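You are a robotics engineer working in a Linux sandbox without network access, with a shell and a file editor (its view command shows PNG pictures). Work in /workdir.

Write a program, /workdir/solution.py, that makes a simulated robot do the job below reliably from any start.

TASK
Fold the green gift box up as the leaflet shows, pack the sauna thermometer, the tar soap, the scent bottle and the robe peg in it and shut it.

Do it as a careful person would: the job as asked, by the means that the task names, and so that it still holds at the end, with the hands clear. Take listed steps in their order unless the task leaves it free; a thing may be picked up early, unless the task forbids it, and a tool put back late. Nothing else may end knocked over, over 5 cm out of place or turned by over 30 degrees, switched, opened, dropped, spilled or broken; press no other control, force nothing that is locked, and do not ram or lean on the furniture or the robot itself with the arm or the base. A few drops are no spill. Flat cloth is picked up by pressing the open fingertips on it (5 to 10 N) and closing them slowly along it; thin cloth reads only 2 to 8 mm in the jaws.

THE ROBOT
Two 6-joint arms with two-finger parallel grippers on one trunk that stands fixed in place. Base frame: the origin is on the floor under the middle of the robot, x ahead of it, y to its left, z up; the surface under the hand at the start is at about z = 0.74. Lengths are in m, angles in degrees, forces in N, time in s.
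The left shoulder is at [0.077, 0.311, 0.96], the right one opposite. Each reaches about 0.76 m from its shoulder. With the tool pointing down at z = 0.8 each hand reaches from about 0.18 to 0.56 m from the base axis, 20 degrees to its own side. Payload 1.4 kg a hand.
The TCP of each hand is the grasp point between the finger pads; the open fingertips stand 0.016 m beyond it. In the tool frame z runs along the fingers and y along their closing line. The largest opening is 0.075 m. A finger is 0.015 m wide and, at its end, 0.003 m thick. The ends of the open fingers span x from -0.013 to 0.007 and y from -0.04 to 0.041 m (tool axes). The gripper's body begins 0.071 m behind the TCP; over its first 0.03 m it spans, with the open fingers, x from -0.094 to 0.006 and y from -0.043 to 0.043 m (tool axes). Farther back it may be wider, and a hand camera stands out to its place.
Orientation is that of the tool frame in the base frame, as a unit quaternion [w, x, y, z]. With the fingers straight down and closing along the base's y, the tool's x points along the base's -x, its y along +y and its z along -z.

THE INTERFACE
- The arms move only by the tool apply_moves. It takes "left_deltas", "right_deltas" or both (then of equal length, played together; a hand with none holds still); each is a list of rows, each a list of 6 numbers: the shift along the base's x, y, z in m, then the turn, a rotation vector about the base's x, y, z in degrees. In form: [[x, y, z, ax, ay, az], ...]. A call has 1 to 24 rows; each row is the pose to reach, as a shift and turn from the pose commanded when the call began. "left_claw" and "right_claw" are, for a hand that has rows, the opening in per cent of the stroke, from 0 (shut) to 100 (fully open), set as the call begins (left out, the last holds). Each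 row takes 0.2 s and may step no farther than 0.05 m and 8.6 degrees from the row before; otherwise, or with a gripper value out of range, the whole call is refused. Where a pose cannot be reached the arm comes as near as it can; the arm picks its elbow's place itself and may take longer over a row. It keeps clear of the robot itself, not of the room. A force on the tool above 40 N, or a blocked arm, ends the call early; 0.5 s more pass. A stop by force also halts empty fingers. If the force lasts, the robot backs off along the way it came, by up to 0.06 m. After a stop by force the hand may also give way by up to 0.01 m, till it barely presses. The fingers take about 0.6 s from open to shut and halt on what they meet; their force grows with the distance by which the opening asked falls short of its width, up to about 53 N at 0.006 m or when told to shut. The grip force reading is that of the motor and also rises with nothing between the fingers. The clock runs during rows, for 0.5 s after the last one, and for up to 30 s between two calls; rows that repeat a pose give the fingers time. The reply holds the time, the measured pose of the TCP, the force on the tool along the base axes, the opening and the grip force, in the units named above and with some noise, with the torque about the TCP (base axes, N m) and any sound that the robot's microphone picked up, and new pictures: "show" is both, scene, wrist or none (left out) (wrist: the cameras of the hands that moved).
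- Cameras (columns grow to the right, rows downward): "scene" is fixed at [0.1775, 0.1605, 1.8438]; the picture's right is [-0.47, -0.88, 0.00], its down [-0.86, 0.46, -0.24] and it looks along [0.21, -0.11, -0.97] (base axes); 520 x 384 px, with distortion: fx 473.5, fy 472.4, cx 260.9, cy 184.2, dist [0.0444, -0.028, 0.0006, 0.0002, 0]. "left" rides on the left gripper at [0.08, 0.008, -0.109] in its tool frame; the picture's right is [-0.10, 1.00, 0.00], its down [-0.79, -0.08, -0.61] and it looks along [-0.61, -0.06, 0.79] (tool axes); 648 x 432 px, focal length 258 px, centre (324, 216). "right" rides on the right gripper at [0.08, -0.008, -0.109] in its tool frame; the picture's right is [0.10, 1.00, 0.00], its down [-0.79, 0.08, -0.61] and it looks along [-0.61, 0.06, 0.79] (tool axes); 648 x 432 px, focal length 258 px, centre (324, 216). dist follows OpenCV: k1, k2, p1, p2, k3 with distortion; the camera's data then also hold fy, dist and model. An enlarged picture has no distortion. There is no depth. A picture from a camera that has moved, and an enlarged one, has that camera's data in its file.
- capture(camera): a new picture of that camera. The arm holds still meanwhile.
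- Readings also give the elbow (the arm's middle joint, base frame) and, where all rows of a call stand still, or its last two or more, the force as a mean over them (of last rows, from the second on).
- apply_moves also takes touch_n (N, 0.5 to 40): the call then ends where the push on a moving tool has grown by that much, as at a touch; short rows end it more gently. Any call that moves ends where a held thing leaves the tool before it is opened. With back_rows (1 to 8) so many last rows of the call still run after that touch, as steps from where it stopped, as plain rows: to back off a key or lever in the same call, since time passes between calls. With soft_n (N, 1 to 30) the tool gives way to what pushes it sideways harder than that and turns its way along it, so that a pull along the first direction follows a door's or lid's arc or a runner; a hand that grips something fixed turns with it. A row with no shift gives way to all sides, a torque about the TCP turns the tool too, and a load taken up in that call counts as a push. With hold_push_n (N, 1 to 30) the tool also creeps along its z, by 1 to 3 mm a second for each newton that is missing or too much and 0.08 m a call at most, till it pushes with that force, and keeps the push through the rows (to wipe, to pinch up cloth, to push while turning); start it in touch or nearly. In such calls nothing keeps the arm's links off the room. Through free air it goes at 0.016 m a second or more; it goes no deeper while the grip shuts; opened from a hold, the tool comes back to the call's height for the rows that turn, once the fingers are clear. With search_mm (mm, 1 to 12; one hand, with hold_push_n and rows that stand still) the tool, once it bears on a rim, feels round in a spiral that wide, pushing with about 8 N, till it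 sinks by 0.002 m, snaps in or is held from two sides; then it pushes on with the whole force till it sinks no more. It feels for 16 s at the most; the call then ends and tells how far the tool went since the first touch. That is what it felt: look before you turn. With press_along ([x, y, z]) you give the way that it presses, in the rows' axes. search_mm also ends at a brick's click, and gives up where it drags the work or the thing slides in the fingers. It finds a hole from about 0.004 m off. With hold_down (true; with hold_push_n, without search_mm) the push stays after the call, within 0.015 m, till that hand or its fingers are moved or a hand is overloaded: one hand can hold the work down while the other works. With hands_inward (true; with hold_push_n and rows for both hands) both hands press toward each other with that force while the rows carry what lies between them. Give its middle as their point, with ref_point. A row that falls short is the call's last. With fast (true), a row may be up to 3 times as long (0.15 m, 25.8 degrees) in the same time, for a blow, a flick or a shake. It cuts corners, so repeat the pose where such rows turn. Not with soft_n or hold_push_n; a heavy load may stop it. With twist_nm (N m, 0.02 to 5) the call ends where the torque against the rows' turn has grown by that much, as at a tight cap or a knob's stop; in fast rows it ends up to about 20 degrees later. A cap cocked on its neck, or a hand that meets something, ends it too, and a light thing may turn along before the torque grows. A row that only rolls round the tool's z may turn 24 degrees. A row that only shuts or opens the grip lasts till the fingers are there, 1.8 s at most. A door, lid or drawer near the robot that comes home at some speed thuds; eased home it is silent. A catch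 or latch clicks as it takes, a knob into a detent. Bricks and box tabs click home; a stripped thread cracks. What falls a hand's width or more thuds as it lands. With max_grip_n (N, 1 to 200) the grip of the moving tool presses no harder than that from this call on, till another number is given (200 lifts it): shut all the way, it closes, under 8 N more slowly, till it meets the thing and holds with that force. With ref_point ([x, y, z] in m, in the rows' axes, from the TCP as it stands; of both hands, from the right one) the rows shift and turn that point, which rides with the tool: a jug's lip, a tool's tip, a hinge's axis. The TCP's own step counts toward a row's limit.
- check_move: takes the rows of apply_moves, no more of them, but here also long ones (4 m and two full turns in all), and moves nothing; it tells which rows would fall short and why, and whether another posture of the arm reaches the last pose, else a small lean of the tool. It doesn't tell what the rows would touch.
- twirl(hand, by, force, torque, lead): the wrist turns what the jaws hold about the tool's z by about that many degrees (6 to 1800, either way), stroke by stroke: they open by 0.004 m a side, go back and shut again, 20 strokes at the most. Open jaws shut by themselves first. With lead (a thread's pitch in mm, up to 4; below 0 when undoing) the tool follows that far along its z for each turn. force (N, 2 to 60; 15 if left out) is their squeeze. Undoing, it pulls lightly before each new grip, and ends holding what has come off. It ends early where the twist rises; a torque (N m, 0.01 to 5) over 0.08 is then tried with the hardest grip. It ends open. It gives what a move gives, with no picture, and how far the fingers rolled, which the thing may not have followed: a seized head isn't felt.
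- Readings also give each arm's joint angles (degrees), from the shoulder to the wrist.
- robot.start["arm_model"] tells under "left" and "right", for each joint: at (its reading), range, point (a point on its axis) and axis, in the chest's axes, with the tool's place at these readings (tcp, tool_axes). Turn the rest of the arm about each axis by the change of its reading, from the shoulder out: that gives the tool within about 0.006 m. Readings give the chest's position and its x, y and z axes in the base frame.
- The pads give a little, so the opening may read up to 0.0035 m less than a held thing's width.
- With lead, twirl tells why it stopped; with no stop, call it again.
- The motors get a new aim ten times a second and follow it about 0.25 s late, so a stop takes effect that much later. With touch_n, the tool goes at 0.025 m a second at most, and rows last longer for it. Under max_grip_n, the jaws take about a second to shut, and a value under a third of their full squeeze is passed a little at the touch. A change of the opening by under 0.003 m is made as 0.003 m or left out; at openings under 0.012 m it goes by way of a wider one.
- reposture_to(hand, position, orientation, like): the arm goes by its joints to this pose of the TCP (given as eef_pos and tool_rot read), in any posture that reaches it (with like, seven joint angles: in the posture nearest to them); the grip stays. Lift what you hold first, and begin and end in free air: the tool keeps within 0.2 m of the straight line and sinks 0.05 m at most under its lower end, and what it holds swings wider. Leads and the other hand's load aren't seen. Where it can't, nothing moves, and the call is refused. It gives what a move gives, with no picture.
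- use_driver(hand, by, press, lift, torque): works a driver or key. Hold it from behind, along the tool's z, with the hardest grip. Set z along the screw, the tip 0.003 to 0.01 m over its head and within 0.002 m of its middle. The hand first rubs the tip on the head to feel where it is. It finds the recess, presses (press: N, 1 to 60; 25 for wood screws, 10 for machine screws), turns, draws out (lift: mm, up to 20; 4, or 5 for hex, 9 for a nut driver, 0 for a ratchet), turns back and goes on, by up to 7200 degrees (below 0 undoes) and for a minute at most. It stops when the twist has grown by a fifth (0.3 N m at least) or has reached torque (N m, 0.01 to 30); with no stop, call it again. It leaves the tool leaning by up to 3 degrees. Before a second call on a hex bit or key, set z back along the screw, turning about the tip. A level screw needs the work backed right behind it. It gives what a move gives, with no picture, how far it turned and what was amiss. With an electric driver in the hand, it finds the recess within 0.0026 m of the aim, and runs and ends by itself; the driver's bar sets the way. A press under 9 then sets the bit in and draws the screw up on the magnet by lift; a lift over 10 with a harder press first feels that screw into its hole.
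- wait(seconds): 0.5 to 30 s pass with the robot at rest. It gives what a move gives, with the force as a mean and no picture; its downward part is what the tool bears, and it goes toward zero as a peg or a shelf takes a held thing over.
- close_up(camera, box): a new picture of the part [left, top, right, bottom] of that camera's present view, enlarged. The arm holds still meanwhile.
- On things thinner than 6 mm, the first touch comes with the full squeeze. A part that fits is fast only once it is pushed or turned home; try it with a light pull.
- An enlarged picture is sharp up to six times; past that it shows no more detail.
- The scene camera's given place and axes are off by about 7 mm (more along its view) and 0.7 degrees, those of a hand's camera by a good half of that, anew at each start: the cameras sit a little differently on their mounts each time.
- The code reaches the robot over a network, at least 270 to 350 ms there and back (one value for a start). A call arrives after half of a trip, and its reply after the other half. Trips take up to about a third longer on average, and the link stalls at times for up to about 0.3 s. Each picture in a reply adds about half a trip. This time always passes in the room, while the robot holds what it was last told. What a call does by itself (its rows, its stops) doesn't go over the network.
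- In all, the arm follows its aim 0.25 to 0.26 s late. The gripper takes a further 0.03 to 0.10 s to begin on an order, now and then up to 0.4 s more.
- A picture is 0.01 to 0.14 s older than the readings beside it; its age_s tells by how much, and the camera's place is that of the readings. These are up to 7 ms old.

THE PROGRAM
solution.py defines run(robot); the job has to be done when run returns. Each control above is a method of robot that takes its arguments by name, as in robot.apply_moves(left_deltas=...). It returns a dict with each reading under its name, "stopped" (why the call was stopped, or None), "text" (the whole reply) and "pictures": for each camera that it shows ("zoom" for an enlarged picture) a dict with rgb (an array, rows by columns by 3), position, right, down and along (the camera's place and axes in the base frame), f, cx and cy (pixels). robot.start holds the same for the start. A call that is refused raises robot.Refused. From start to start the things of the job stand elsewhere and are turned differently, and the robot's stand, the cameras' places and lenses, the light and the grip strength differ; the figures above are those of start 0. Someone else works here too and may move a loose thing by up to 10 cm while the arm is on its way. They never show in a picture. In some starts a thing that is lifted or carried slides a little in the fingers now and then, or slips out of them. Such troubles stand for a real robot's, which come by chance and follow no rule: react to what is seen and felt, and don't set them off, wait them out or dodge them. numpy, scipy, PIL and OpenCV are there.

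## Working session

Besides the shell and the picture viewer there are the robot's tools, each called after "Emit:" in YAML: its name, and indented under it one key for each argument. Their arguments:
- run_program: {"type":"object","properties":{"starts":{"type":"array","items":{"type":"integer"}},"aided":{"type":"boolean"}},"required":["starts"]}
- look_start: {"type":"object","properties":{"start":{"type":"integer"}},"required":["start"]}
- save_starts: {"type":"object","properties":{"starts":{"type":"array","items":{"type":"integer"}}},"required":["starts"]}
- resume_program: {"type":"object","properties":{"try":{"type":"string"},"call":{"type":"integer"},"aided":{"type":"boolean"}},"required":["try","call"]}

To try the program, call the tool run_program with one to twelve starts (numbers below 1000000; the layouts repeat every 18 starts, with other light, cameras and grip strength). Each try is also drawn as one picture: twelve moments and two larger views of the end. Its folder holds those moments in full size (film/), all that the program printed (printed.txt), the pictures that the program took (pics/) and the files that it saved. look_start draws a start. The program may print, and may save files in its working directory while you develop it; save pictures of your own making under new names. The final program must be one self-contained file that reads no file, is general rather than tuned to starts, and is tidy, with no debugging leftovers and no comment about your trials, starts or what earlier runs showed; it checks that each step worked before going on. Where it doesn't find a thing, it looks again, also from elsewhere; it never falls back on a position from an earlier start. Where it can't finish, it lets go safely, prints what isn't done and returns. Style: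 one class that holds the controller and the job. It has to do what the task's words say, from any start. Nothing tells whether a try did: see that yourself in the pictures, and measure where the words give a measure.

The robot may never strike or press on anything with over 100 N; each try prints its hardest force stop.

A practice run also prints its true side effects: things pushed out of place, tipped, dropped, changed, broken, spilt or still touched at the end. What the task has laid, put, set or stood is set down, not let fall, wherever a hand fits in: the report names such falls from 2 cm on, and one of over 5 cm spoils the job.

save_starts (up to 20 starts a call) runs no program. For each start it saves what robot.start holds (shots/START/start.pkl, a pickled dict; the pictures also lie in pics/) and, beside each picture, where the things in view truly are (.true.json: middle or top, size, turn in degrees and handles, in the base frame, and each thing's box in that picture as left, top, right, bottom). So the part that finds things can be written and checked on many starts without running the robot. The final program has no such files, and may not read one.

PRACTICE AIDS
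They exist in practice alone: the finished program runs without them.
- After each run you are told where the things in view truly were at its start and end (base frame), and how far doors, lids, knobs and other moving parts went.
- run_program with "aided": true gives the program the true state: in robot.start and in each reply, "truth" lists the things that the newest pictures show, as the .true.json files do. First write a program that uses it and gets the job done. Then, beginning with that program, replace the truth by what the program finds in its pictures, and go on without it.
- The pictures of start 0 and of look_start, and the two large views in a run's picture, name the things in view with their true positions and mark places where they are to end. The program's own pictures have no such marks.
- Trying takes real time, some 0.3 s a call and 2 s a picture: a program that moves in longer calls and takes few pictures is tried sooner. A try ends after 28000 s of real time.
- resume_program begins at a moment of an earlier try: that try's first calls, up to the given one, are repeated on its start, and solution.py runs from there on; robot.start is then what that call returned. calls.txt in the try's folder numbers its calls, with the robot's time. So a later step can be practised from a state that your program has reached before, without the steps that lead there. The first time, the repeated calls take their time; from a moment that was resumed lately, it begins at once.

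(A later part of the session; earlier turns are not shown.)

```bash
cd /workdir; cat dev/ex.py
```

```text
from fold1 import *
class Count:
    def __init__(s,robot,n=0): s._r=robot; s.n=n; s.start=robot.start; s.Refused=robot.Refused
    def __getattr__(s,k):
        f=getattr(s._r,k)
        def g(**a): s.n+=1; return f(**a)
        return g
def begin(robot,src=None):
    C=Ctl(Count(robot),'0'); C.scene=pickle.load(open('/workdir/shots/0/start.pkl','rb'))['pictures']['scene']
    if src:
        d=pickle.load(open(f'/workdir/runs/{src}.pkl','rb')); C.robot.n=d['n']; C.truth=d['truth']; C.B=d['B']; C.note(robot.start)
        for h in C.hands.values(): h.cmd,h.q,h.F,h.lean=d[h.name]
    return C
def mark(C,tag):
    pickle.dump({'n':C.robot.n,'truth':C.truth,'B':C.B,**{h.name:(h.cmd,h.q,h.F,h.lean) for h in C.hands.values()}},open(f'{tag}.pkl','wb'))
    print('MARK',tag,C.robot.n,C.state())
def up(T,z): return pose(p=[0,0,z])@T
def park(C,*hs):
    W={}
    for h in hs:
        for z in (.88,.85,.83,.81,0):
            W[h.name]=up(h.goal,max(0,z-h.goal[2,3]))
            if h.solve(W[h.name])[1]: break
    C.go(**W)
    C.go(**{h.name:tool([.3,.42 if h is C.L else -.42,.93]) for h in hs},joint='home')
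def look(C,P=None,half=110):
    C.zoom(apply(C.B,[0,0,0] if P is None else P),half); C.B=C.tbox()
def drag(C,x,y,yaw,pl=(0,-.10),pr=(0,.2),n=4):
    B0=C.tbox(); y0=np.degrees(np.arctan2(B0[1,0],B0[0,0])); dy=(yaw-y0+180)%360-180
    def at(k,h):
        B=pose(rot(Z,y0+dy*k),B0[:3,3]*(1-k)+k*np.array([x,y,.74]))
        return tool(apply(B,[*(pl if h is C.L else pr),.003]),(-35 if h is C.L else 35)+dy*(k-.5))
    C.go(left=up(at(0,C.L),.05),right=up(at(0,C.R),.05),left_claw=0,right_claw=0,joint='home')
    C.go(**{h.name:[at(0,h),(at(0,h),[0,0,-n])] for h in (C.L,C.R)},step=.015)
    def F(h): d=at(1,h)[:3,3]-at(0,h)[:3,3]; return unit(d)*n*.35+[0,0,-n]
    C.go(**{h.name:[(at(k,h),F(h)) for k in (.5,1)]+[(at(1,h),[0,0,-n])] for h in (C.L,C.R)},step=.01)
    print('drag err',[(h.tip[:3,3]-at(1,h)[:3,3]).round(4) for h in (C.L,C.R)])
    C.go(**{h.name:[at(1,h),up(at(1,h),.05)] for h in (C.L,C.R)},step=.015); look(C); print(C.state())
def fold(C,h,key,at,sg,G=17,n=27,final=.025):
    K=Crease(C,h,key,at,sg); a=.018
    C.move(h,K.T(a,.07,3,.07),claw=93,joint='home'); look(C,apply(inv(C.B),K.P(0)),70)
    for i in range(9):
        th=K.ang()
        if th>56: break
        a=min(.035,.066-K.L*np.cos(np.radians(th))) if th>5 else .018
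        K.land(a,n)
        if th<5:
            K.go(a,h.width,1,n,1,.2,max_grip_n=G)
            t=-30; K.go(a,h.width-.002,t,n,0,.4,turn=4); K.rep('tilt')
        else:
            for t in (-14,-28,-42):
                K.go(a,h.width-.003,t,n,0,.3,turn=4,max_grip_n=10); K.rep('tilt')
                if h.width<.026: break
        K.release(a,t)
    a=K.L+.004; K.refresh()
    C.move(h,[K.T(a,.075,3,.008),(K.T(a,.075,-5),*K.W(a,22)),(K.T(a,.075,-22),*K.W(a,22))],step=.012,dF=6); K.rep('lean')
    for w in (.05,.035,final):
        K.go(a,w,-30,22,0,.2,claw=w/.00075,max_grip_n=16,hold=2); K.rep(f'w {w}')
    K.release(a,-30)
    C.move(h,K.T(a,.075,0,.07))
def btool(C,p,yaw=0,tilt=0,toward=0):
    """tool pose given in the canonical frame (box yaw 180); p in box mm"""
    a=np.degrees(np.arctan2(-C.B[1,0],-C.B[0,0]))
    return tool(apply(C.B,np.array(p)/1000),yaw+a,tilt,toward+a)
def angs(C): return {v:C.truth[k]['now'] for k,v in NAMES.items() if k in C.truth}
def bvec(C,v): return C.B[:3,:3]@np.array(v,float)
def hold(C,h,T,n=22,claw=100):
    C.move(h,up(T,.07),claw=claw,joint='home',max_grip_n=200)
    C.move(h,[up(T,.005),T,(T,[0,0,-n])],step=.02,dF=6)
def unhold(C,h):
    T=h.goal; C.move(h,[T,up(T,.08)],step=.025,dF=8)
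def ear(C,h,key,f=1,r=.038,hg=.032,end=175,yaw=None,tilt=0,tw=0,wait=0):
    par,pv,ax,_=PANELS[key]; sx=1 if key[-1]=='R' else -1; sy=np.sign(pv[1])
    S=C.B@frames(angs(C))[par]
    if yaw is None: yaw=50 if sy<0 else -50
    def at(phi,e=.006):
        E=S@about(pv,ax,phi); p=apply(E,[sx*(.1015+hg),pv[1]+sy*r,-e])
        return btool(C,apply(inv(C.B),p)*1000,yaw,tilt,tw),E[:3,2]
    p0=min(0,angs(C)[key]); T0=at(p0,.018)[0]
    C.move(h,up(T0,.04),claw=0,joint='home')
    C.move(h,[T0]+[at(p)[0] for p in np.linspace(p0,0,4)],step=.015)
    for part in ((15,30,45,60,75,90),(105,120,135,150),(165,end)):
        C.move(h,[(at(p)[0],at(p)[1]*f) for p in part],step=.012)
        print(key,part[-1],'err',((h.tip[:3,3]-h.goal[:3,3])@C.B[:3,:3]*1000).round(0),angs(C)[key],angs(C)[par],g_(C))
    waits(C,wait); C.move(h,[at(140)[0],up(at(130)[0],.04)],step=.015)
    print(C.state())
_cx=np.load('/workdir/dev/coll.npy')
def gap(C,ql,qr):
    S=_cx[:-4].reshape(-1,4); P=[]
    for h,q in ((C.L,ql),(C.R,qr)):
        T,J,_=h.kin.fk(q,True); P.append(np.r_[apply(T@TIP,S[:,:3]),[J[4],J[3],J[3]*.75+J[2]*.25,J[3]*.5+J[2]*.5]])
    r=np.r_[S[:,3],_cx[-4:]]
    return (np.linalg.norm(P[0][:,None]-P[1][None],axis=-1)-r[:,None]-r[None]).min()
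def cq(h): return h.q+h.give(h.q,h.F)
def g_(C): return f'gap {gap(C,cq(C.L),cq(C.R))*1000:.0f}'
def A(C,*ks): a=angs(C); return ' '.join(f'{k}={a[k]:.0f}' for k in ks)
def err(C,h,K): 
    e=(h.tip[:3,3]-h.goal[:3,3])@K.K[:3,:3]*1000; return f'e {e[0]:.0f},{e[2]:.0f}'
def roll(C,L,R):
    K=Crease(C,L,'front',.02,1); B0=C.box()[:3,3]
    H=btool(C,[0,45,3],0,28,90); hold(C,R,H,n=24,claw=0)
    def P(u,z,w,t,fu=0,fz=0): T=K.T(-u/1000,w/1000,t,z/1000); return (T,K.V(fu,fz),K.P(u/1000,z/1000))
    def step(way,**kw):
        r=C.move(L,way,step=.012,**kw)
        print(err(C,L,K),A(C,'front','top','inner','sideL','sideR','fearL','fearR'),'w',round(L.width*1000),'F',(L.force@K.K[:3,:3])[[0,2]].round(),'box',((C.box()[:3,3]-B0)*1000).round(),g_(C))
    C.move(L,P(115,60,0,20)[0],claw=0,joint='home'); look(C)
    step([P(115,6,0,20),P(104,6,0,20),P(102,6,0,20,-4,1)])
    def arc(th,r,f): a=np.radians(th+6); return P(r*np.cos(a)+3.5,r*np.sin(a)-6,0,20,-f,3*np.cos(a))
    step([arc(t,99,5) for t in (5,10,20)])
    step([arc(t,97,5) for t in (30,40,50)])
    step([arc(t,92,5) for t in (60,70,80)])
    def top(th,w,t,f=6,r=38): a=np.radians(th); return P(-3-r*np.sin(a),51+r*np.cos(a),w,t,-f*np.cos(a),-f*np.sin(a))
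    step([top(15,0,20),top(30,0,20)])
    step([top(50,0,15),top(70,0,10)])
    step([top(90,0,10)])
    return K,P,step,top
def fold2(C,h,key,at,sg,a=.017,n=26,wait=20,press=22,first=False):
    K=Crease(C,h,key,at,sg); L=K.L
    C.move(h,K.T(a,.07,-8,.07),claw=93,joint='home',max_grip_n=200); look(C,apply(inv(C.B),K.P(0)),70)
    K.land(a,n); w0=min(.075,h.width+.007); a=h.width-L if False else a
    K.go(a,h.width,1,n,1,.2,max_grip_n=17)
    K.go(a,h.width-.004,-30,n,0,.4,turn=4); K.rep('lift')
    if first: K.release(a,-30); return K
    m=17
    for th,rolls in ((16,((-14,.003),(-28,.011),(-42,.021))),(28,((-14,.007),(-30,.02),(-36,.034)))):
        C.move(h,[(K.T(a,w0,t),*K.W(a,m)) for t in (-18,1)],claw=w0/.00075,max_grip_n=200,turn=6,dF=5)
        w=a+L*np.cos(np.radians(th))
        K.go(a,w,1,m,claw=.022/.00075,max_grip_n=7,hold=2); K.rep('regrip'); w=h.width
        C.move(h,[(K.T(a,w-d,t),*K.W(a,m,0,.25)) for t,d in rolls],turn=4,max_grip_n=10); K.rep('roll')
    K.release(a,-36)
    a=L+.004
    C.move(h,[K.T(.017,.075,0,.012),K.T(a,.075,0,.012),(K.T(a,.075,-5),*K.W(a,m)),(K.T(a,.075,-22),*K.W(a,m))],step=.012,dF=6); K.rep('lean')
    for w,t in ((.05,-30),(.032,-33),(.02,-35)):
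        K.go(a,w,t,m,0,.2,claw=w/.00075,max_grip_n=12,hold=1); K.rep(f'w {w}')
    w=h.width+.0035
    C.move(h,(K.T(a,w,-12,.006),K.V(0,-press),K.P(-a+w,.01)),claw=w/.00075,max_grip_n=200,hold=1,turn=4); K.rep('press')
    C.note(C.robot.wait(seconds=wait))
    C.move(h,[K.T(a,w,-5,.02),K.T(a-.01,w,0,L*.9),K.T(.03,w,0,L+.02),K.T(.03,w,0,.08)],step=.012,dF=6); K.rep('free')
    return K
def slide(C,h,x,y,yaw,at=(0,0),tyaw=0,n=10):
    B0=C.tbox(); B1=pose(rot(Z,yaw),[x,y,.74]); a0=np.degrees(np.arctan2(-B0[1,0],-B0[0,0]))
    T0=tool(apply(B0,[*at,.003]),a0+tyaw); T1=B1@inv(B0)@T0
    C.move(h,up(T0,.07),claw=100,joint='home',max_grip_n=200); C.move(h,[up(T0,.004),(T0,[0,0,-n])],step=.02,dF=5)
    G=h.tip; D=B1@inv(B0); want=D@G; T=T1
    for i in range(3):
        C.move(h,(T,[0,0,-n]),step=.012,turn=3)
        e=want[:3,3]-h.tip[:3,3]; e[2]=0; w=np.degrees(rotvec(want[:3,:3]@h.tip[:3,:3].T))[2]
        print('slide err',(e*1000).round(),round(w,1))
        if np.linalg.norm(e)<.003 and abs(w)<1: break
        T=pose(p=e)@about(T[:3,3],Z,w)@T
    C.move(h,[(T1,[0,0,-n]),T1,up(T1,.07)],step=.02,dF=5); look(C); print(C.state())
def fold3(C,h,key,at,sg,goal=90,wait=15,first=False):
    K=Crease(C,h,key,at,sg); L=K.L
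    C.move(h,K.T(.02,.075,-8,.07),claw=100,joint='home',max_grip_n=200)
    for i in range(9):
        look(C,apply(inv(C.B),K.P(0)),70); K.refresh(); th=K.ang()
        if first and th>6 or th>goal: return
        e=L*np.cos(np.radians(th)); a=min(L+.01,.069-e); n=25
        if th<5: a=min(a,.02)
        if a>L-.006: n=20
        C.move(h,[K.T(a,.075,-4,.05),K.T(a,.075,3,.008),K.T(a,.075,3),(K.T(a,.075,3),*K.W(a,n))],step=.015,dF=6,claw=100)
        if a>L-.006:
            C.move(h,(K.T(a,.075,-18),*K.W(a,n)),turn=5)
            for w,t in ((.05,-30),(.034,-34),(.021,-35)):
                K.go(a,w,t,n,0,.2,claw=w/.00075,max_grip_n=14,hold=1)
            K.rep('swept'); w=h.width
            if a>L+.004:
                t=-22 if L>.045 else -3
                C.move(h,(K.T(a,w,t,.005),K.V(0,-24),K.P(-a+w,.01)),hold=1,turn=4); K.rep('press')
            C.note(C.robot.wait(seconds=wait)); t=-30
        else:
            K.go(a,a+e+.002,3,n,claw=.022/.00075,max_grip_n=7,hold=2); K.rep('grip'); w=h.width
            if th<5:
                t=-22; K.go(a,w,1,n,1,.2,max_grip_n=17); K.go(a,w-.003,t,n,0,.4,turn=4); K.rep('lift')
            else:
                for t in (-15,-42):
                    K.go(a,h.width-(.006 if t>-20 else .012),t,n,0,.2,turn=4,max_grip_n=10); K.rep('roll')
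                    if h.width<.036: break
            C.note(C.robot.wait(seconds=4))
        w=min(.075,h.width+.025)
        C.move(h,[(K.T(a,w,t*.8),*K.W(a,n*.6)),(K.T(a,.075,t*.4),*K.W(a,n*.5)),K.T(a,.075,-5),K.T(a,.075,-5,.07)],max_grip_n=200,claw=100,dF=6,step=.02); K.rep('open')
def shift(C,h,key,at,sg,x,y,yaw):
    K=Crease(C,h,key,at,sg); T=K.T(0,0,0,.024); T1=pose(rot(Z,yaw),[x,y,.74])@inv(C.B)@T
    C.move(h,up(T,.055),claw=50,joint='home',max_grip_n=200); C.move(h,T,step=.02); C.move(h,T,claw=0,max_grip_n=20,hold=2)
    C.move(h,T1,step=.012,turn=3); print('shift err',((h.tip[:3,3]-T1[:3,3])*1000).round(),h.width)
    C.move(h,[T1,T1,up(T1,.055)],claw=50,max_grip_n=200,step=.02); C.B=pose(rot(Z,yaw),[x,y,.74]); look(C); print(C.state())
def sweep(C,h,key,at,sg,H=10,V=4.5,tilt=0,wait=15,press=20,end=160):
    """outer pad lifts the edge; tilt: lean about the closing line"""
    K=Crease(C,h,key,at,sg); L=K.L; th0=K.ang(); B0=C.box()
    def P(u,z,w,t,fu=0,fz=0):
        T=K.T(0,w,t,0); o=apply(T,[0,sg*w/2,0]); T=pose(p=K.P(u,z)-o)@T
        T=about(K.P(u,z),K.K[:3,0],tilt)@T
        return (T,K.V(fu,fz),K.P(u,z))
    def step(way,**kw):
        C.move(h,way,**{'step':.01,**kw}); B=C.box()
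        print(err(C,h,K),f'th {K.ang():.0f} F',(h.force@K.K[:3,:3])[[0,2]].round(),'box',((B[:3,3]-B0[:3,3])*1000).round()[:2],round(np.degrees(rotvec(B[:3,:3]@B0[:3,:3].T)[2])),g_(C))
    w=.075; e=L*np.cos(np.radians(th0)); dep=min(.012,L*np.sin(np.radians(th0)))
    C.move(h,P(e+.007,.07,w,-3)[0],claw=100,joint='home',max_grip_n=200)
    z0=L*np.sin(np.radians(th0))-dep
    C.move(h,[P(e+.008,z0+.01,w,3),P(e+.007,z0,w,3.5,0,-2 if th0<4 else 0)],step=.015)
    step([P(e,z0,w,3.5,-2,-2 if th0<4 else 0),P(e,z0,w,3.5,-H,-1)])
    def arc(th,H,V,d=0): a=np.radians(th); return P(L*np.cos(a),L*np.sin(a)-dep-d,w,3.5,-H,V)
    step([arc(th0,H,V),arc(th0+8,H,V)],dF=1.5)
    step([arc(t,H*.8,V*.6) for t in (20,30) if t>th0+8] or arc(th0+10,H*.7,V*.5))
    step([arc(45,5,1,.002),arc(60,4,0,.005),arc(80,4,0,.01-dep)])
    r=L-.01
    def face(th,w,t,f): a=np.radians(th); return P(r*np.cos(a)+.0015*np.sin(a),.0015+r*np.sin(a)-.0015*np.cos(a),w,t,-f*np.sin(a),f*np.cos(a))
    step([face(100,.05,0,4),face(120,.03,0,5)],claw=40)
    step([face(135,0,0,6),face(147,0,0,8)],claw=0)
    step([face(end,0,0,press)],hold=1)
    C.note(C.robot.wait(seconds=wait))
    step([face(150,0,0,0),face(120,0,0,0),face(95,0,0,0),P(.02,L+.01,0,0),P(.02,.08,0,0)],step=.015,dF=6)
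def waits(C,t):
    while t>0: C.note(C.robot.wait(seconds=min(30,t))); t-=30
def over(C,h,key,at,sg,wait=15,n=16,press=0):
    K=Crease(C,h,key,at,sg); L=K.L; th=K.ang(); a=min(L+.006,.070-L*np.cos(np.radians(th)))
    C.move(h,K.T(a,.075,-4,.07),claw=100,joint='home',max_grip_n=200)
    C.move(h,[K.T(a,.075,-4,.008),K.T(a,.075,-4),(K.T(a,.075,-8),*K.W(a,n)),(K.T(a,.075,-20),*K.W(a,n))],step=.015,dF=6)
    for w,t in ((.05,-28),(.034,-30),(.021,-30)):
        K.go(a,w,t,n,0,.2,claw=w/.00075,max_grip_n=14,hold=1)
    K.rep('swept')
    w=h.width
    if press:
        C.move(h,(K.T(a,w,-22,.005),K.V(0,-press),K.P(-a+w,.01)),hold=1,turn=4); K.rep('press')
    waits(C,wait); K.rep('waited'); t=-30; w=min(.075,h.width+.025)
    C.move(h,[(K.T(a,w,t*.8),*K.W(a,n*.6)),(K.T(a,.075,t*.4),*K.W(a,n*.5)),K.T(a,.075,-5),K.T(a,.075,-5,.07)],max_grip_n=200,claw=100,dF=6,step=.02); K.rep('open')
import shape
def gp(C):
    b=[shape.body(h.kin,h.state()[0]+h.off,h.width) for h in (C.L,C.R)]
    return f'gap {shape.between(*b)*1000:.0f}'
def sweep2(C,h,o,key,at,sg,lean,Th,N=22,H=10,t0=6,wait=15,press=12,end=150):
    K=Crease(C,h,key,at,sg); L=K.L; th0=K.ang(); B0=C.box()
    def P(u,z,w,t,fu=0,fz=0):
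        R=K.K[:3,:3]@rot(X,lean)@rot(Y,t)@np.stack([Y*sg,X*sg,-Z],1)
        T=pose(R,K.P(u,z))@pose(p=[0,-sg*w/2,0])
        return (T,K.V(fu,fz),K.P(u,z))
    def step(way,**kw):
        hw=[(Th,np.array([0,0,-N])-.4*x[1]*[1,1,0]) for x in way]
        if 'claw' in kw: kw[h.name+'_claw']=kw.pop('claw')
        C.go(**{h.name:way,o.name:hw},**{'step':.01,**kw}); B=C.box()
        tip=apply(inv(K.K)@h.tip,[0,sg*h.width/2,0])*1000
        print(f'tip {tip[0]:.0f},{tip[2]:.1f}',err(C,h,K),f'th {K.ang():.0f} F',(h.force@K.K[:3,:3])[[0,2]].round(),'box',((B[:3,3]-B0[:3,3])*1000).round()[:2],round(np.degrees(rotvec(B[:3,:3]@B0[:3,:3].T)[2])),gp(C))
    w=.075; e=L*np.cos(np.radians(th0)); dep=min(.012,L*np.sin(np.radians(th0))); z0=L*np.sin(np.radians(th0))-dep
    zl=.007*abs(np.sin(np.radians(lean))); z0+=zl
    C.move(h,P(e+.008,.07,w,0)[0],claw=100,joint='home',max_grip_n=200)
    dn=-2 if th0<6 else 0
    step([P(e+.008,z0+.01,w,t0),P(e+.007,z0,w,t0,0,dn)],step=.015)
    step([P(e,z0,w,t0,-2,dn),P(e,z0,w,t0,-H,-1)])
    def arc(th,H,V,d=0): a=np.radians(th); return P(L*np.cos(a),L*np.sin(a)-dep-d+zl,w,t0,-H,V)
    step([arc(th0,H,2)],dF=1.5)
    step([arc(th0,H,4),arc(th0+5,H,4.5)],dF=1.5)
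    step([arc(t,H*.7,3) for t in (20,30) if t>th0+8] or [arc(th0+10,H*.7,2)])
    step([arc(45,5,1,.002),arc(60,4,0,.005),arc(80,4,0,.01-dep)])
    r=L-.01
    def face(th,w,t,f): a=np.radians(th); return P(r*np.cos(a)+.0015*np.sin(a),.0015+r*np.sin(a)-.0015*np.cos(a),w,t,-f*np.sin(a),f*np.cos(a))
    step([face(90,.03,0,4),face(105,.03,0,4),face(120,.03,0,5)],claw=40)
    step([face(135,.03,0,6),face(end,.03,0,press)],hold=1)
    waits(C,wait)
    step([face(140,.03,0,0),face(120,.03,0,0),face(95,.03,0,0),face(75,.03,0,0),P(.02,.08,.03,0)],step=.015,dF=6)
class Sweep(Crease):
    def __init__(s,C,h,o,key,at,sg,lean,Th,N=22,t0=6):
        super().__init__(C,h,key,at,sg); s.o,s.lean,s.Th,s.N,s.t0=o,lean,Th,N,t0; s.B0=C.box(); s.zl=.007*abs(np.sin(np.radians(lean)))
    def pad(s,u,z,w,t,fu=0,fz=0):
        R=s.K[:3,:3]@rot(X,s.lean)@rot(Y,t)@np.stack([Y*s.sg,X*s.sg,-Z],1)
        return (pose(R,s.P(u,z+s.zl))@pose(p=[0,-s.sg*w/2,0]),s.V(fu,fz),s.P(u,z))
    def step(s,way,**kw):
        C,h=s.C,s.h
        hw=[(s.Th,np.array([0,0,-s.N])-.4*x[1]*[1,1,0]) for x in way]
        if 'claw' in kw: kw[h.name+'_claw']=kw.pop('claw')
        C.go(**{h.name:way,s.o.name:hw},**{'step':.01,**kw}); B=C.box()
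        tip=apply(inv(s.K)@h.tip,[0,s.sg*h.width/2,0])*1000
        print(f'tip {tip[0]:.0f},{tip[2]:.1f}',err(C,h,s),f'th {s.ang():.0f} F',(h.force@s.K[:3,:3])[[0,2]].round(),'box',((B[:3,3]-s.B0[:3,3])*1000).round()[:2],gp(C))
    def arc(s,th,Fn,Ft,dep=0):
        c,n=np.cos(np.radians(th)),np.sin(np.radians(th))
        return s.pad(s.L*c,s.L*n-dep,.075,s.t0,-Fn*c-Ft*n,Ft*c-Fn*n)
    def come(s):
        s.C.move(s.h,s.pad(s.L+.008,.07,.075,0)[0],claw=100,joint='home',max_grip_n=200)
    def first(s,Fn=11,Ft=4,top=30):
        L,w,t=s.L,.075,s.t0
        s.step([s.pad(L+.008,.01,w,t),s.pad(L+.007,0,w,t,0,-2),s.pad(L,0,w,t,-3,-2),s.pad(L,0,w,t,-Fn,-1)],step=.015)
        s.step([s.arc(a,Fn,Ft) for a in (0,10,20,top)],dF=1.5,hold=3)
        s.step([s.arc(top*.6,Fn*.6,0),s.arc(8,0,0),s.pad(L+.008,.006,w,t)])
    def rise(s,H=9,Ft=4):
        L,w,t=s.L,.075,s.t0; th0=s.ang(); e=L*np.cos(np.radians(th0)); z=L*np.sin(np.radians(th0)); dep=min(z,.012)
        s.step([s.pad(e+.008,z-dep+.002,w,t),s.pad(e+.007,z-dep,w,t,0,-1),s.pad(e,z-dep,w,t,-3,-1),s.pad(e,z-dep,w,t,-H*.8,-1)],step=.015)
        way=[s.arc(a,Fn,Ft,max(dep,d)) for a,Fn,d in ((15,H,0),(25,H*.8,0),(35,H*.5,.004),(50,H*.3,.008),(65,1,.01),(80,0,.01)) if a>th0+3]
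        s.step(way[:2],dF=1.5); s.step(way[2:] or way[-1:])
    def face(s,th,f,w=.03):
        a=np.radians(th); r=s.L-.01
        return s.pad(r*np.cos(a)+.0015*np.sin(a),.0015+r*np.sin(a)-.0015*np.cos(a),w,0,-f*np.sin(a),f*np.cos(a))
    def over(s,end=154,press=17,wait=8,Ft=3.5):
        s.step([s.face(a,Ft) for a in (90,105,120)],claw=40)
        s.step([s.face(135,Ft+1),s.face(end,press)],hold=1)
        waits(s.C,wait)
        s.step([s.face(a,0) for a in (140,120,95,75)]+[s.pad(.02,.08,.03,0)],step=.015,dF=6)
def nip(C,h,key,at,sg,n=24,G=17,t=-26,wait=4,a=None,lean=0):
    K=Crease(C,h,key,at,sg); K.lean=lean; L=K.L; a=a or .068-L
    C.move(h,K.T(a,.075,-5,.07),claw=100,joint='home',max_grip_n=200)
    C.move(h,[K.T(a,.075,3,.008),K.T(a,.075,3),(K.T(a,.075,3),*K.W(a,n))],step=.015,dF=6)
    K.go(a,a+L+.002,3,n,claw=.022/.00075,max_grip_n=7,hold=2); K.rep('grip'); w=h.width
    K.go(a,w,1,n,1,.2,max_grip_n=G); K.go(a,w-.003,t,n,0,.4,turn=5); K.rep('lift')
    waits(C,wait); K.rep('held')
    w=min(.075,h.width+.025)
    C.move(h,[(K.T(a,w,t*.8),*K.W(a,n*.6)),(K.T(a,.075,t*.4),*K.W(a,n*.5)),K.T(a,.075,-5),K.T(a,.075,-5,.07)],max_grip_n=200,claw=100,dF=6,step=.02); K.rep('open')

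def nudge(C,h,key,y,yaw,tilt=0,tw=0,to=97):
    s=1 if key=='sideR' else -1
    def at(u,z): return btool(C,[s*(101.5+u),y,z],yaw,tilt,tw)
    C.move(h,at(25,75),claw=0,joint='home')
    u=6+48*np.cos(np.radians(to))
    C.move(h,[at(25,38),at(12,38),(at(u,38),bvec(C,[-s*1.5,0,0])),(at(u,38),bvec(C,[-s*1.5,0,0]))],step=.01); print('nudge',A(C,key),gp(C))
    C.move(h,[at(20,38),at(20,75)],step=.015); print(C.state())
def ear2(C,h,key,post,f=.7,r=.05,end=170,wait=2,hs=(.012,.030)):
    """post: (phi,yaw,tilt,toward) knots"""
    par,pv,ax,_=PANELS[key]; sx=1 if key[-1]=='R' else -1; sy=np.sign(pv[1]); post=np.array(post,float)
    S=C.B@frames({par:90})[par]
    def at(phi,e=.006):
        hg=np.interp(phi,[0,70],hs); rr=np.interp(phi,[10,70],[r,.038])
        E=S@about(pv,ax,phi); p=apply(E,[sx*(.1015+hg),pv[1]+sy*rr,-e])
        return btool(C,apply(inv(C.B),p)*1000,*[np.interp(phi,post[:,0],post[:,i]) for i in (1,2,3)]),E[:3,2]
    p0=min(0,angs(C)[key]); T0=at(p0,.022)[0]
    C.move(h,up(T0,.055),claw=0,joint='home')
    C.move(h,[T0]+[at(p)[0] for p in np.linspace(p0,0,4)],step=.015)
    for part in ((15,30,45),(60,75,90),(105,120,135,150),(165,end)):
        C.move(h,[(at(p)[0],at(p)[1]*f) for p in part],step=.012)
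        print(key,part[-1],'err',((h.tip[:3,3]-h.goal[:3,3])@C.B[:3,:3]*1000).round(0),angs(C)[key],angs(C)[par],gp(C))
    waits(C,wait); C.move(h,[at(140)[0],up(at(130)[0],.04)],step=.015)
    print(C.state())
def roll2(C,L,R):
    K=Crease(C,L,'front',.0,1); B0=C.box()[:3,3]
    H=btool(C,[0,45,3],0,28,90); hold(C,R,H,n=24,claw=0)
    def P(u,z,w,t,fu=0,fz=0): T=K.T(-u/1000,w/1000,t,z/1000); return (T,K.V(fu,fz),K.P(u/1000,z/1000))
    def step(way,**kw):
        r=C.move(L,way,**{'step':.012,**kw})
        print(err(C,L,K),A(C,'front','top','inner','sideL','sideR','fearL','fearR'),'w',round(L.width*1000),'F',(L.force@K.K[:3,:3])[[0,2]].round(),'box',((C.box()[:3,3]-B0)*1000).round(),gp(C))
    C.move(L,P(115,60,0,20)[0],claw=0,joint='home'); look(C)
    step([P(115,6,0,20),P(104,6,0,20),P(102,6,0,20,-4,1)])
    def arc(th,d,f,v): a=np.radians(th+6); return P(100*np.cos(a)+3.5,100*np.sin(a)-d,0,20,-f,v)
    step([arc(5,6,5,2),arc(10,7,5,2),arc(20,9,4.5,1.5)])
    step([arc(30,12,4,1),arc(40,15,3.5,1),arc(50,17,3,0)])
    step([arc(t,17,3,0) for t in (60,70,80)])
    def top(th,w,t,f=6,r=33,o=0,mu=.65):
        a=np.radians(th); b=np.radians(min(62,th*.62)); n=np.array([np.cos(a),np.sin(a)]); e=np.array([-np.sin(a),np.cos(a)])
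        F=-f*(n+mu*e)
        if F[0]>0: F[0]*=np.interp(th,[90,135],[1,0])
        return P(-6.7*np.sin(b)+r*e[0]+o+1.5*n[0],49.6+6.7*np.cos(b)+r*e[1]+1.5*n[1],w,t,*F)
    step([top(25,0,15,f=3.5,r=35,o=3)])
    step([top(60,48,8,o=3,r=35,f=5)],claw=48/.75,step=.02)
    step([top(75,48,4,o=2,r=35),top(90,48,0,r=34)])
    return K,P,step,top
def rollkit(C,L):
    K=Crease(C,L,'front',.0,1); B0=C.box()[:3,3]
    def P(u,z,w,t,fu=0,fz=0): T=K.T(-u/1000,w/1000,t,z/1000); return (T,K.V(fu,fz),K.P(u/1000,z/1000))
    def step(way,**kw):
        r=C.move(L,way,**{'step':.012,**kw})
        i=apply(inv(K.K)@L.tip,[0,-L.width/2,0])*1000
        print(f'in {i[0]:.0f},{i[2]:.0f}',A(C,'front','top','inner','sideL','sideR','fearL'),'w %.1f'%(L.width*1000),'g',C.r['left_finger_force'],'F',(L.force@K.K[:3,:3])[[0,2]].round(),'box',((C.box()[:3,3]-B0)*1000).round())
    return K,P,step
def flap1(C,h,key,at,sg,lean=0,n=24,a=.028,G=16,t1=-30,G2=11,t2=-30):
    K=Crease(C,h,key,at,sg); L=K.L; K.lean=lean
    def S(w,t,n,M=0): return (K.T(a,w,t),*K.W(a,n,0,M))
    C.move(h,K.T(a,.075,-5,.07),claw=100,joint='home',max_grip_n=200)
    C.move(h,[K.T(a,.075,3,.008),K.T(a,.075,3),S(.075,3,n)],step=.015,dF=6)
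    for i in range(3):
        K.go(a,a+L*np.cos(np.radians(K.ang())),3,n,claw=.03/.00075,max_grip_n=6,hold=2); K.rep('grip'); w=h.width
        if w<.035: break
        dw=(.008,.016,.026)[i]; a=w-L*np.cos(np.radians(K.ang())) if i else w-L
        C.move(h,[S(w,3,n),S(w,-2,n,.2),S(w-dw*.25,t1/2,n-1,.25),S(w-dw,t1,n-6,.2)],turn=8,dF=9,claw=max(.022,w-dw-.008)/.00075,max_grip_n=G2 if i else G); K.rep('roll')
        a=.028
        C.move(h,[S(.075,-5,10),K.T(a,.075,0,.008),K.T(a,.075,3),S(.075,3,n)],claw=100,max_grip_n=200,turn=8,dF=6); K.rep('open')
    C.move(h,[K.T(a,.075,-5),K.T(a,.075,-5,.07)],max_grip_n=200,claw=100,dF=8,step=.02); K.rep('open')
    look(C); print(C.state())
def nip2(C,h,key,at,sg,lean=0,n=24,a=.018,G=17,t1=-26):
    K=Crease(C,h,key,at,sg); L=K.L; K.lean=lean; wo=min(.075,a+L+.008)
    def S(w,t,n,M=0): return (K.T(a,w,t),*K.W(a,n,0,M))
    C.move(h,K.T(a,wo,-5,.07),claw=wo/.00075,joint='home',max_grip_n=200)
    C.move(h,[K.T(a,wo,2.5,.008),K.T(a,wo,2.5),S(wo,2.5,n)],step=.015,dF=6)
    K.go(a,a+L+.001,3,n,claw=(a+L-.016)/.00075,max_grip_n=7,hold=2); K.rep('grip'); w=h.width
    C.move(h,[S(w,3,n),S(w,-2,n,.2),S(w-.001,t1/2,n-1,.3),S(w-.003,t1,n-5,.3)],turn=7,dF=9,max_grip_n=G); K.rep('roll')
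    C.move(h,[S(.075,-8,8),K.T(a,.075,-5,.008),K.T(a,.075,-5,.07)],claw=100,max_grip_n=200,turn=8,dF=6,step=.02); K.rep('open')
def over2(s,end=170,press=6,wait=4,Ft=3.5):
    s.step([s.face(a,Ft) for a in (90,105,120)],claw=40)
    s.step([s.face(135,Ft+1),s.face(150,Ft+1.5),s.face(end,press)],hold=1)
    waits(s.C,wait)
    s.step([s.face(a,0) for a in (140,120,95,75)]+[s.pad(.02,.08,.03,0)],step=.015,dF=6)
def wrench(x):
    if not isinstance(x,tuple): return x,np.zeros(6)
    return x[0],np.r_[x[1],np.cross(x[2]-x[0][:3,3],x[1])+(x[3] if len(x)>3 else 0) if len(x)>2 else np.zeros(3)]
def cmd_of(h,x):
    T,F=wrench(x); q,ok=h.solve(T,h.kin.at)
    return h.kin.fk(q-h.off-h.sag(q)-BIAS+h.give(q,F)),ok,q
def clear(C,pairs,closer=0):
    """pairs: list of {hand: item}; the check's text, or None if all is reached"""
    rows={h:[] for h in pairs[0]}
    for p in pairs:
        c={h:cmd_of(h,x) for h,x in p.items()}
        if not all(v[1] for v in c.values()): return 'ik'
        mid=np.mean([apply(v[0],[0,0,-.1]) for v in c.values()],0)
        for h,(T,_,_) in c.items():
            d=unit(mid-apply(T,[0,0,-.1]))*closer/2 if len(c)>1 else 0
            rows[h].append(np.r_[T[:3,3]+d-h.cmd[:3,3],np.degrees(rotvec(T[:3,:3]@h.cmd[:3,:3].T))].tolist())
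    t=C.robot.check_move(**{h.name+'_deltas':r for h,r in rows.items()})['text']
    return None if 'every' in t else t
def margin(C,S):
    its=[S.pad(S.L+.008,0,.075,S.t0),S.arc(15,9,4),S.arc(50,3,4,.008),S.face(120,3.5),S.face(165,8)]
    P=[{S.h:x,S.o:(S.Th,np.array([0,0,-S.N])-.4*x[1]*[1,1,0])} for x in its]
    m=-1
    for c in (0,.015,.03,.045):
        t=clear(C,P,c)
        if t: break
        m=c
    ph=min(shape.between(*[shape.body(h.kin,cmd_of(h,x)[2],(.075 if i<3 else .03) if h is S.h else 0) for h,x in p.items()]) for i,p in enumerate(P))
    return m,round(ph*1000),t and t[:110]
def nip3(C,h,key,at,sg,lean=0,n=22,a=.018,G=16,t1=-26):
    K=Crease(C,h,key,at,sg); L=K.L; K.lean=lean; wo=min(.075,a+L+.008)
    def S(w,t,n,M=0): return (K.T(a,w,t),*K.W(a,n,0,M))
    C.move(h,K.T(a,wo,-5,.07),claw=wo/.00075,joint='home',max_grip_n=200)
    C.move(h,[K.T(a,wo,2.5,.008),K.T(a,wo,2.5),S(wo,2.5,n)],step=.015,dF=6)
    C.move(h,S(a+L+.001,3,n),claw=(a+L-.016)/.00075,max_grip_n=7,hold=1); K.rep('grip')
    C.move(h,S(a+L,3,n),max_grip_n=10.5); K.rep('grip'); w=h.width
    C.move(h,[S(w,3,n),S(w,-2,n,.2),S(w-.001,t1/2,n-1,.3),S(w-.003,t1,n-5,.3)],turn=7,dF=9,max_grip_n=G); K.rep('roll')
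    C.move(h,[S(.075,-8,8),K.T(a,.075,-5,.008),K.T(a,.075,-5,.07)],claw=100,max_grip_n=200,turn=8,dF=6,step=.02); K.rep('open')
def over3(s,end=165,press=7,wait=3,f=5):
    th=80
    for i in range(7):
        to=min(end,th+38)
        s.step([s.face((th+to)/2,f),s.face(to,f if to<end else max(f,press))],claw=40)
        u,_,z=apply(inv(s.K)@s.h.tip,[0,s.sg*s.h.width/2,0]); th=np.degrees(np.arctan2(z-s.zl,u))%360
        if to==end and th>end-12: break
        f=np.clip(f+(to-th)*.09,3,12); print('   th',round(th),'f',round(f,1))
    waits(s.C,wait)
    s.step([s.face(a,0) for a in (140,120,95,75)]+[s.pad(.02,.08,.03,0)],step=.015,dF=6)
def lidpt(b,l,d,off=0):
    """point on the lid's outer face, box mm (y,z), and the inward normal"""
    a=np.radians(b); c=np.radians(b+l); n=np.array([-np.sin(c),np.cos(c)])
    return np.array([81.5,1.5])+48.2*np.array([np.cos(a),np.sin(a)])+d*np.array([np.cos(c),np.sin(c)])-(1.5+off)*n,n
def lidkit(C):
    L,R=C.L,C.R
    def P(y,z,t,f=(0,0),x=0): return (btool(C,[x,y,z],0,t,90),bvec(C,[0,*f]))
    def step(way,h=R,**kw):
        C.move(h,way,**{'step':.015,**kw})
        print('e',((h.tip[:3,3]-h.goal[:3,3])@C.B[:3,:3]*1000).round(),'F',(h.force@C.B[:3,:3]).round(),A(C,'back','lid','flap','wingL','wingR'),C.state()[:40],gp(C))
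    def on(b,l,t,f=2,d=132,g=(0,0)): p,n=lidpt(b,l,d,2); return P(*p,t,n*f+g)
    return P,step,on
def raise_lid(C):
    L,R=C.L,C.R; P,step,on=lidkit(C)
    K=Crease(C,L,'front',0,1); T=K.T(.003,0,0,.024)
    C.move(L,up(T,.055),claw=50,joint='home',max_grip_n=200); C.move(L,T,step=.02); C.move(L,T,claw=0,hold=2)
    look(C); f=angs(C)['flap']
    G=P(282.7+13*np.cos(np.radians(f)),14,np.clip(90-f,-8,8))[0]
    C.move(R,up(G,.05),claw=60,joint='home'); C.move(R,G,step=.02); C.move(R,G,claw=0,max_grip_n=20,hold=2)
    def sw(b,f): M=C.B@about([0,.0815,.0015],X,b)@inv(C.B); return (M@G,M[:3,:3]@[0,0,f])
    step([sw(5,1),sw(15,2),sw(28,2),sw(38,2)],step=.025)
    step([sw(24,1),sw(10,0)],step=.025)
    step([sw(10,0),up(sw(10,0)[0],.05)],claw=60,max_grip_n=200)
    def arc(b,d,f,o=0): a=np.radians(b); return P(81.5+202*np.cos(a)+3-d*.36+o,202*np.sin(a)-d+2,20,f)
    C.move(R,up(arc(8,0,(0,0),35)[0],.05),claw=0,joint='home')
    step([arc(8,22,(0,0),35),arc(8,22,(-2,0))])
    step([arc(b,22,(-2.5,1)) for b in (15,25,35,45)]+[arc(b,22,(-2,.5)) for b in (55,65,75)]+[on(85,0,20),on(85,12,20),on(85,25,20)])
    step([on(85,8,20,1),on(70,5,20,.5),on(55,3,25,0),on(35,3,30,0,d=142)],step=.025)
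    T=L.goal; C.move(L,[T,T,T,pose(p=[0,0,.05])@T],claw=30,step=.02); look(C)
    H=btool(C,[0,-83,45],0,40,-90)@pose(p=[0,-.006,0]); C.move(L,[H@pose(p=[0,0,-.025])],claw=16); step([H,(H,[0,-3,-10])],h=L,dF=5)
    step([on(55,3,25,1),on(70,5,20,1.5),on(85,10,20,2,g=(0,-.7))]+[on(90,l,20,2,g=(0,-.7)) for l in (20,32,44,56)])
def tuckkit(C):
    def span(l,d=63.5,f=3.5,b=0,t=None,w=75):
        p,n=lidpt(90,l,d,1); t=t or np.degrees(np.arccos((83.5-p[0])/w))
        return (btool(C,[0,*p],0,t,90)@pose(p=[0,-w/2000,0]),bvec(C,[0,*(n*f+[-b,0])]),apply(C.B,np.array([0,*p])/1000))
    def flap(l,a,r=31,f=0,off=0,t=50):
        p,n=lidpt(90,l,153,-1.5); c=np.radians(90+l+a); e=np.array([np.cos(c),np.sin(c)]); m=np.array([-e[1],e[0]])
        p=p+r*e-(3+off)*m
        return (btool(C,[0,*p],0,t,-90),bvec(C,[0,f,-.2*f]))
    return span,flap
```

```bash
cd /workdir; cat solution.py; cat dev/fold1.py
```

```text
import sys; sys.path.insert(0,'/workdir/dev')
from har import *
def job(b):
    photos=b.survey(); b.box=b.find_blank(photos); b.log('blank',b.box[:2,3],heading(b.box[:,0]),b.tbox(True)[:2,3],heading(b.tbox(True)[:,0]))
    if b.box[1,1]>0:
        b.set_up_arms(True); b.anchor(L); b.anchor(R)
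        photos=b.survey(); b.box=b.find_blank(photos); b.log('blank',b.box[:2,3],heading(b.box[:,0]),b.tbox(True)[:2,3],heading(b.tbox(True)[:,0]))
    # leaflet unknown as yet: assume it close behind the blank
    b.leaflet=b.box@pose(rotation(Z*180))@shift(.19,-.06,0)@pose(rotation(Y*30))
    b.park(L,R); chance=np.random.default_rng(0); P=[]
    for h in (R,L):
        for y in (.07,.15,0,.22,-.05,.28):
            T=tool(apply(b.box,[0,y,.07]),-60*SIDE[h])
            if b.reaches(h,T): break
        else: T=tool([.4,0,.81],-60*SIDE[h],15,60)
        b.travel({h:T},{h:STROKE},hold=2); b.sight_fingertips(h); b.log(h,np.round(b.arms[h].sights,1).tolist())
        P+=b.blank_photos(h,10,chance)
    t=time.process_time(); r=b.calibrate(P); b.log('cal',len(P),r.round(1),time.process_time()-t)
    for h in (L,R): b.log(h,b.arms[h].offset.round(2),(inverse(MOUNT[h])@b.arms[h].mount)[:3,3]*1000,b.arms[h].base[:3,3]*1000)
    b.align(); b.mark('cal')
    for k in ('sauna thermometer','tar soap','scent bottle','robe peg'):
        if k not in b.robot.truth: continue
        p=b.tthing(k)[:3,3]; h=L if p[1]>.1 else R; s=SIDE[h]; a=heading(p-[.06,.3*s,0]); n=0
        for dy,back,z,t in ((0,0,.1,0),(-60*s,0,.07,0),(0,.04,.1,15),(-50*s,.04,.08,20),(0,.08,.1,30),(30*s,.08,.08,35),(0,.12,.12,35)):
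            T=tool(p*[1,1,0]-back*unit((p-[.06,.3*s,0])*[1,1,0])+Z*(TABLE+z),a+dy,t,a)
            if n<2 and b.reaches(h,T,.02):
                b.travel({h:T},{h:STROKE},hold=2); b.photo(h); b.shots[-1]['thing']=k; n+=1
        b.park(h)
def run(robot): guarded(robot,job)
from ctl import *
INV={v:k for k,v in NAMES.items()}
LEN={'front':.1015,'back':.2409,'lid':.1927,'sideL':.0485,'sideR':.0485,'flap':.0397,'wingL':.04,'wingR':.04,'inner':.0467,'top':.0534,'fearL':.0604,'fearR':.0604,'bearL':.0555,'bearR':.0555}
class Crease:
    def __init__(s,C,h,key,at,sg):
        """at: coordinate along the hinge (box x or y); sg: +1 if the tool's +y finger is the outer one"""
        s.C,s.h,s.key,s.at,s.sg=C,h,key,at,sg; s.L=LEN[key]; s.lean=0; s.refresh()
    def refresh(s):
        C=s.C; C.B=C.tbox(); par,pv,ax,_=PANELS[s.key]
        u=np.cross(Z,ax); p=pv*[1,1,0]+np.abs(ax)*s.at
        s.K=C.B@pose(np.stack([u,np.cross(Z,u),Z],1),p)
    def ang(s): return s.C.truth[INV[s.key]]['now']
    def P(s,x,z=.003): return apply(s.K,[x,0,z])
    def V(s,x,z): return s.K[:3,:3]@[x,0,z]
    def T(s,a,w,t,z=.003):
        """inner pad tip at -a; t>0: outer finger is lower"""
        R=s.K[:3,:3]@rot(Y,t)@rot(X,s.lean)@np.stack([Y*s.sg,X*s.sg,-Z],1)
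        return pose(R,s.P(-a,z+.007*abs(np.sin(np.radians(s.lean)))))@pose(p=[0,s.sg*w/2,0])
    def rep(s,tag):
        h=s.h; T=inv(s.K)@h.tip; w=h.width; i=apply(T,[0,-s.sg*w/2,0])*1000; o=apply(T,[0,s.sg*w/2,0])*1000
        f=h.force@s.K[:3,:3]; tq=np.array(s.C.r[h.name+'_ft_torque'])@s.K[:3,1]
        b=(apply(inv(s.K),s.C.box()[:3,3])-apply(inv(s.K),s.C.B[:3,3]))[0]*1000
        print(f"{tag:8s} th {s.ang():5.1f} w {w*1000:.1f} g {s.C.r[h.name+'_finger_force']:.0f} in {i[0]:.1f},{i[2]:.1f} out {o[0]:.1f},{o[2]:.1f} t {np.degrees(np.arctan2(i[2]-o[2],o[0]-i[0])):.1f} F {f[0]:.0f},{f[2]:.0f} M {tq:.2f} box {b:.0f}")
    def W(s,a,n,S=0,M=0):
        """wrench: n on the inner tip, S inward, M folding torque"""
        return (s.V(-S,-n),s.P(-a),-s.K[:3,1]*M)
    def go(s,a,w,t,n,S=0,M=0,z=.003,**kw):
        return s.C.move(s.h,(s.T(a,w,t,z),*s.W(a,n,S,M)),**kw)
    def land(s,a,n):
        s.refresh(); w=a+s.L*np.cos(np.radians(s.ang()))+.002; wo=min(.075,w+.008)
        s.C.move(s.h,[s.T(a,wo,3,.008),s.T(a,wo,3),(s.T(a,wo,3),*s.W(a,n))],step=.012,dF=6,claw=wo/.00075,max_grip_n=200)
        s.go(a,w,3,n,claw=0,max_grip_n=7,hold=2); s.rep('grip')
    def release(s,a,t):
        s.C.move(s.h,[(s.T(a,.07,t*.7),*s.W(a,10)),(s.T(a,.075,0),*s.W(a,3)),s.T(a,.075,0,.007)],max_grip_n=200,claw=100,dF=6,step=.012); s.rep('open')
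```

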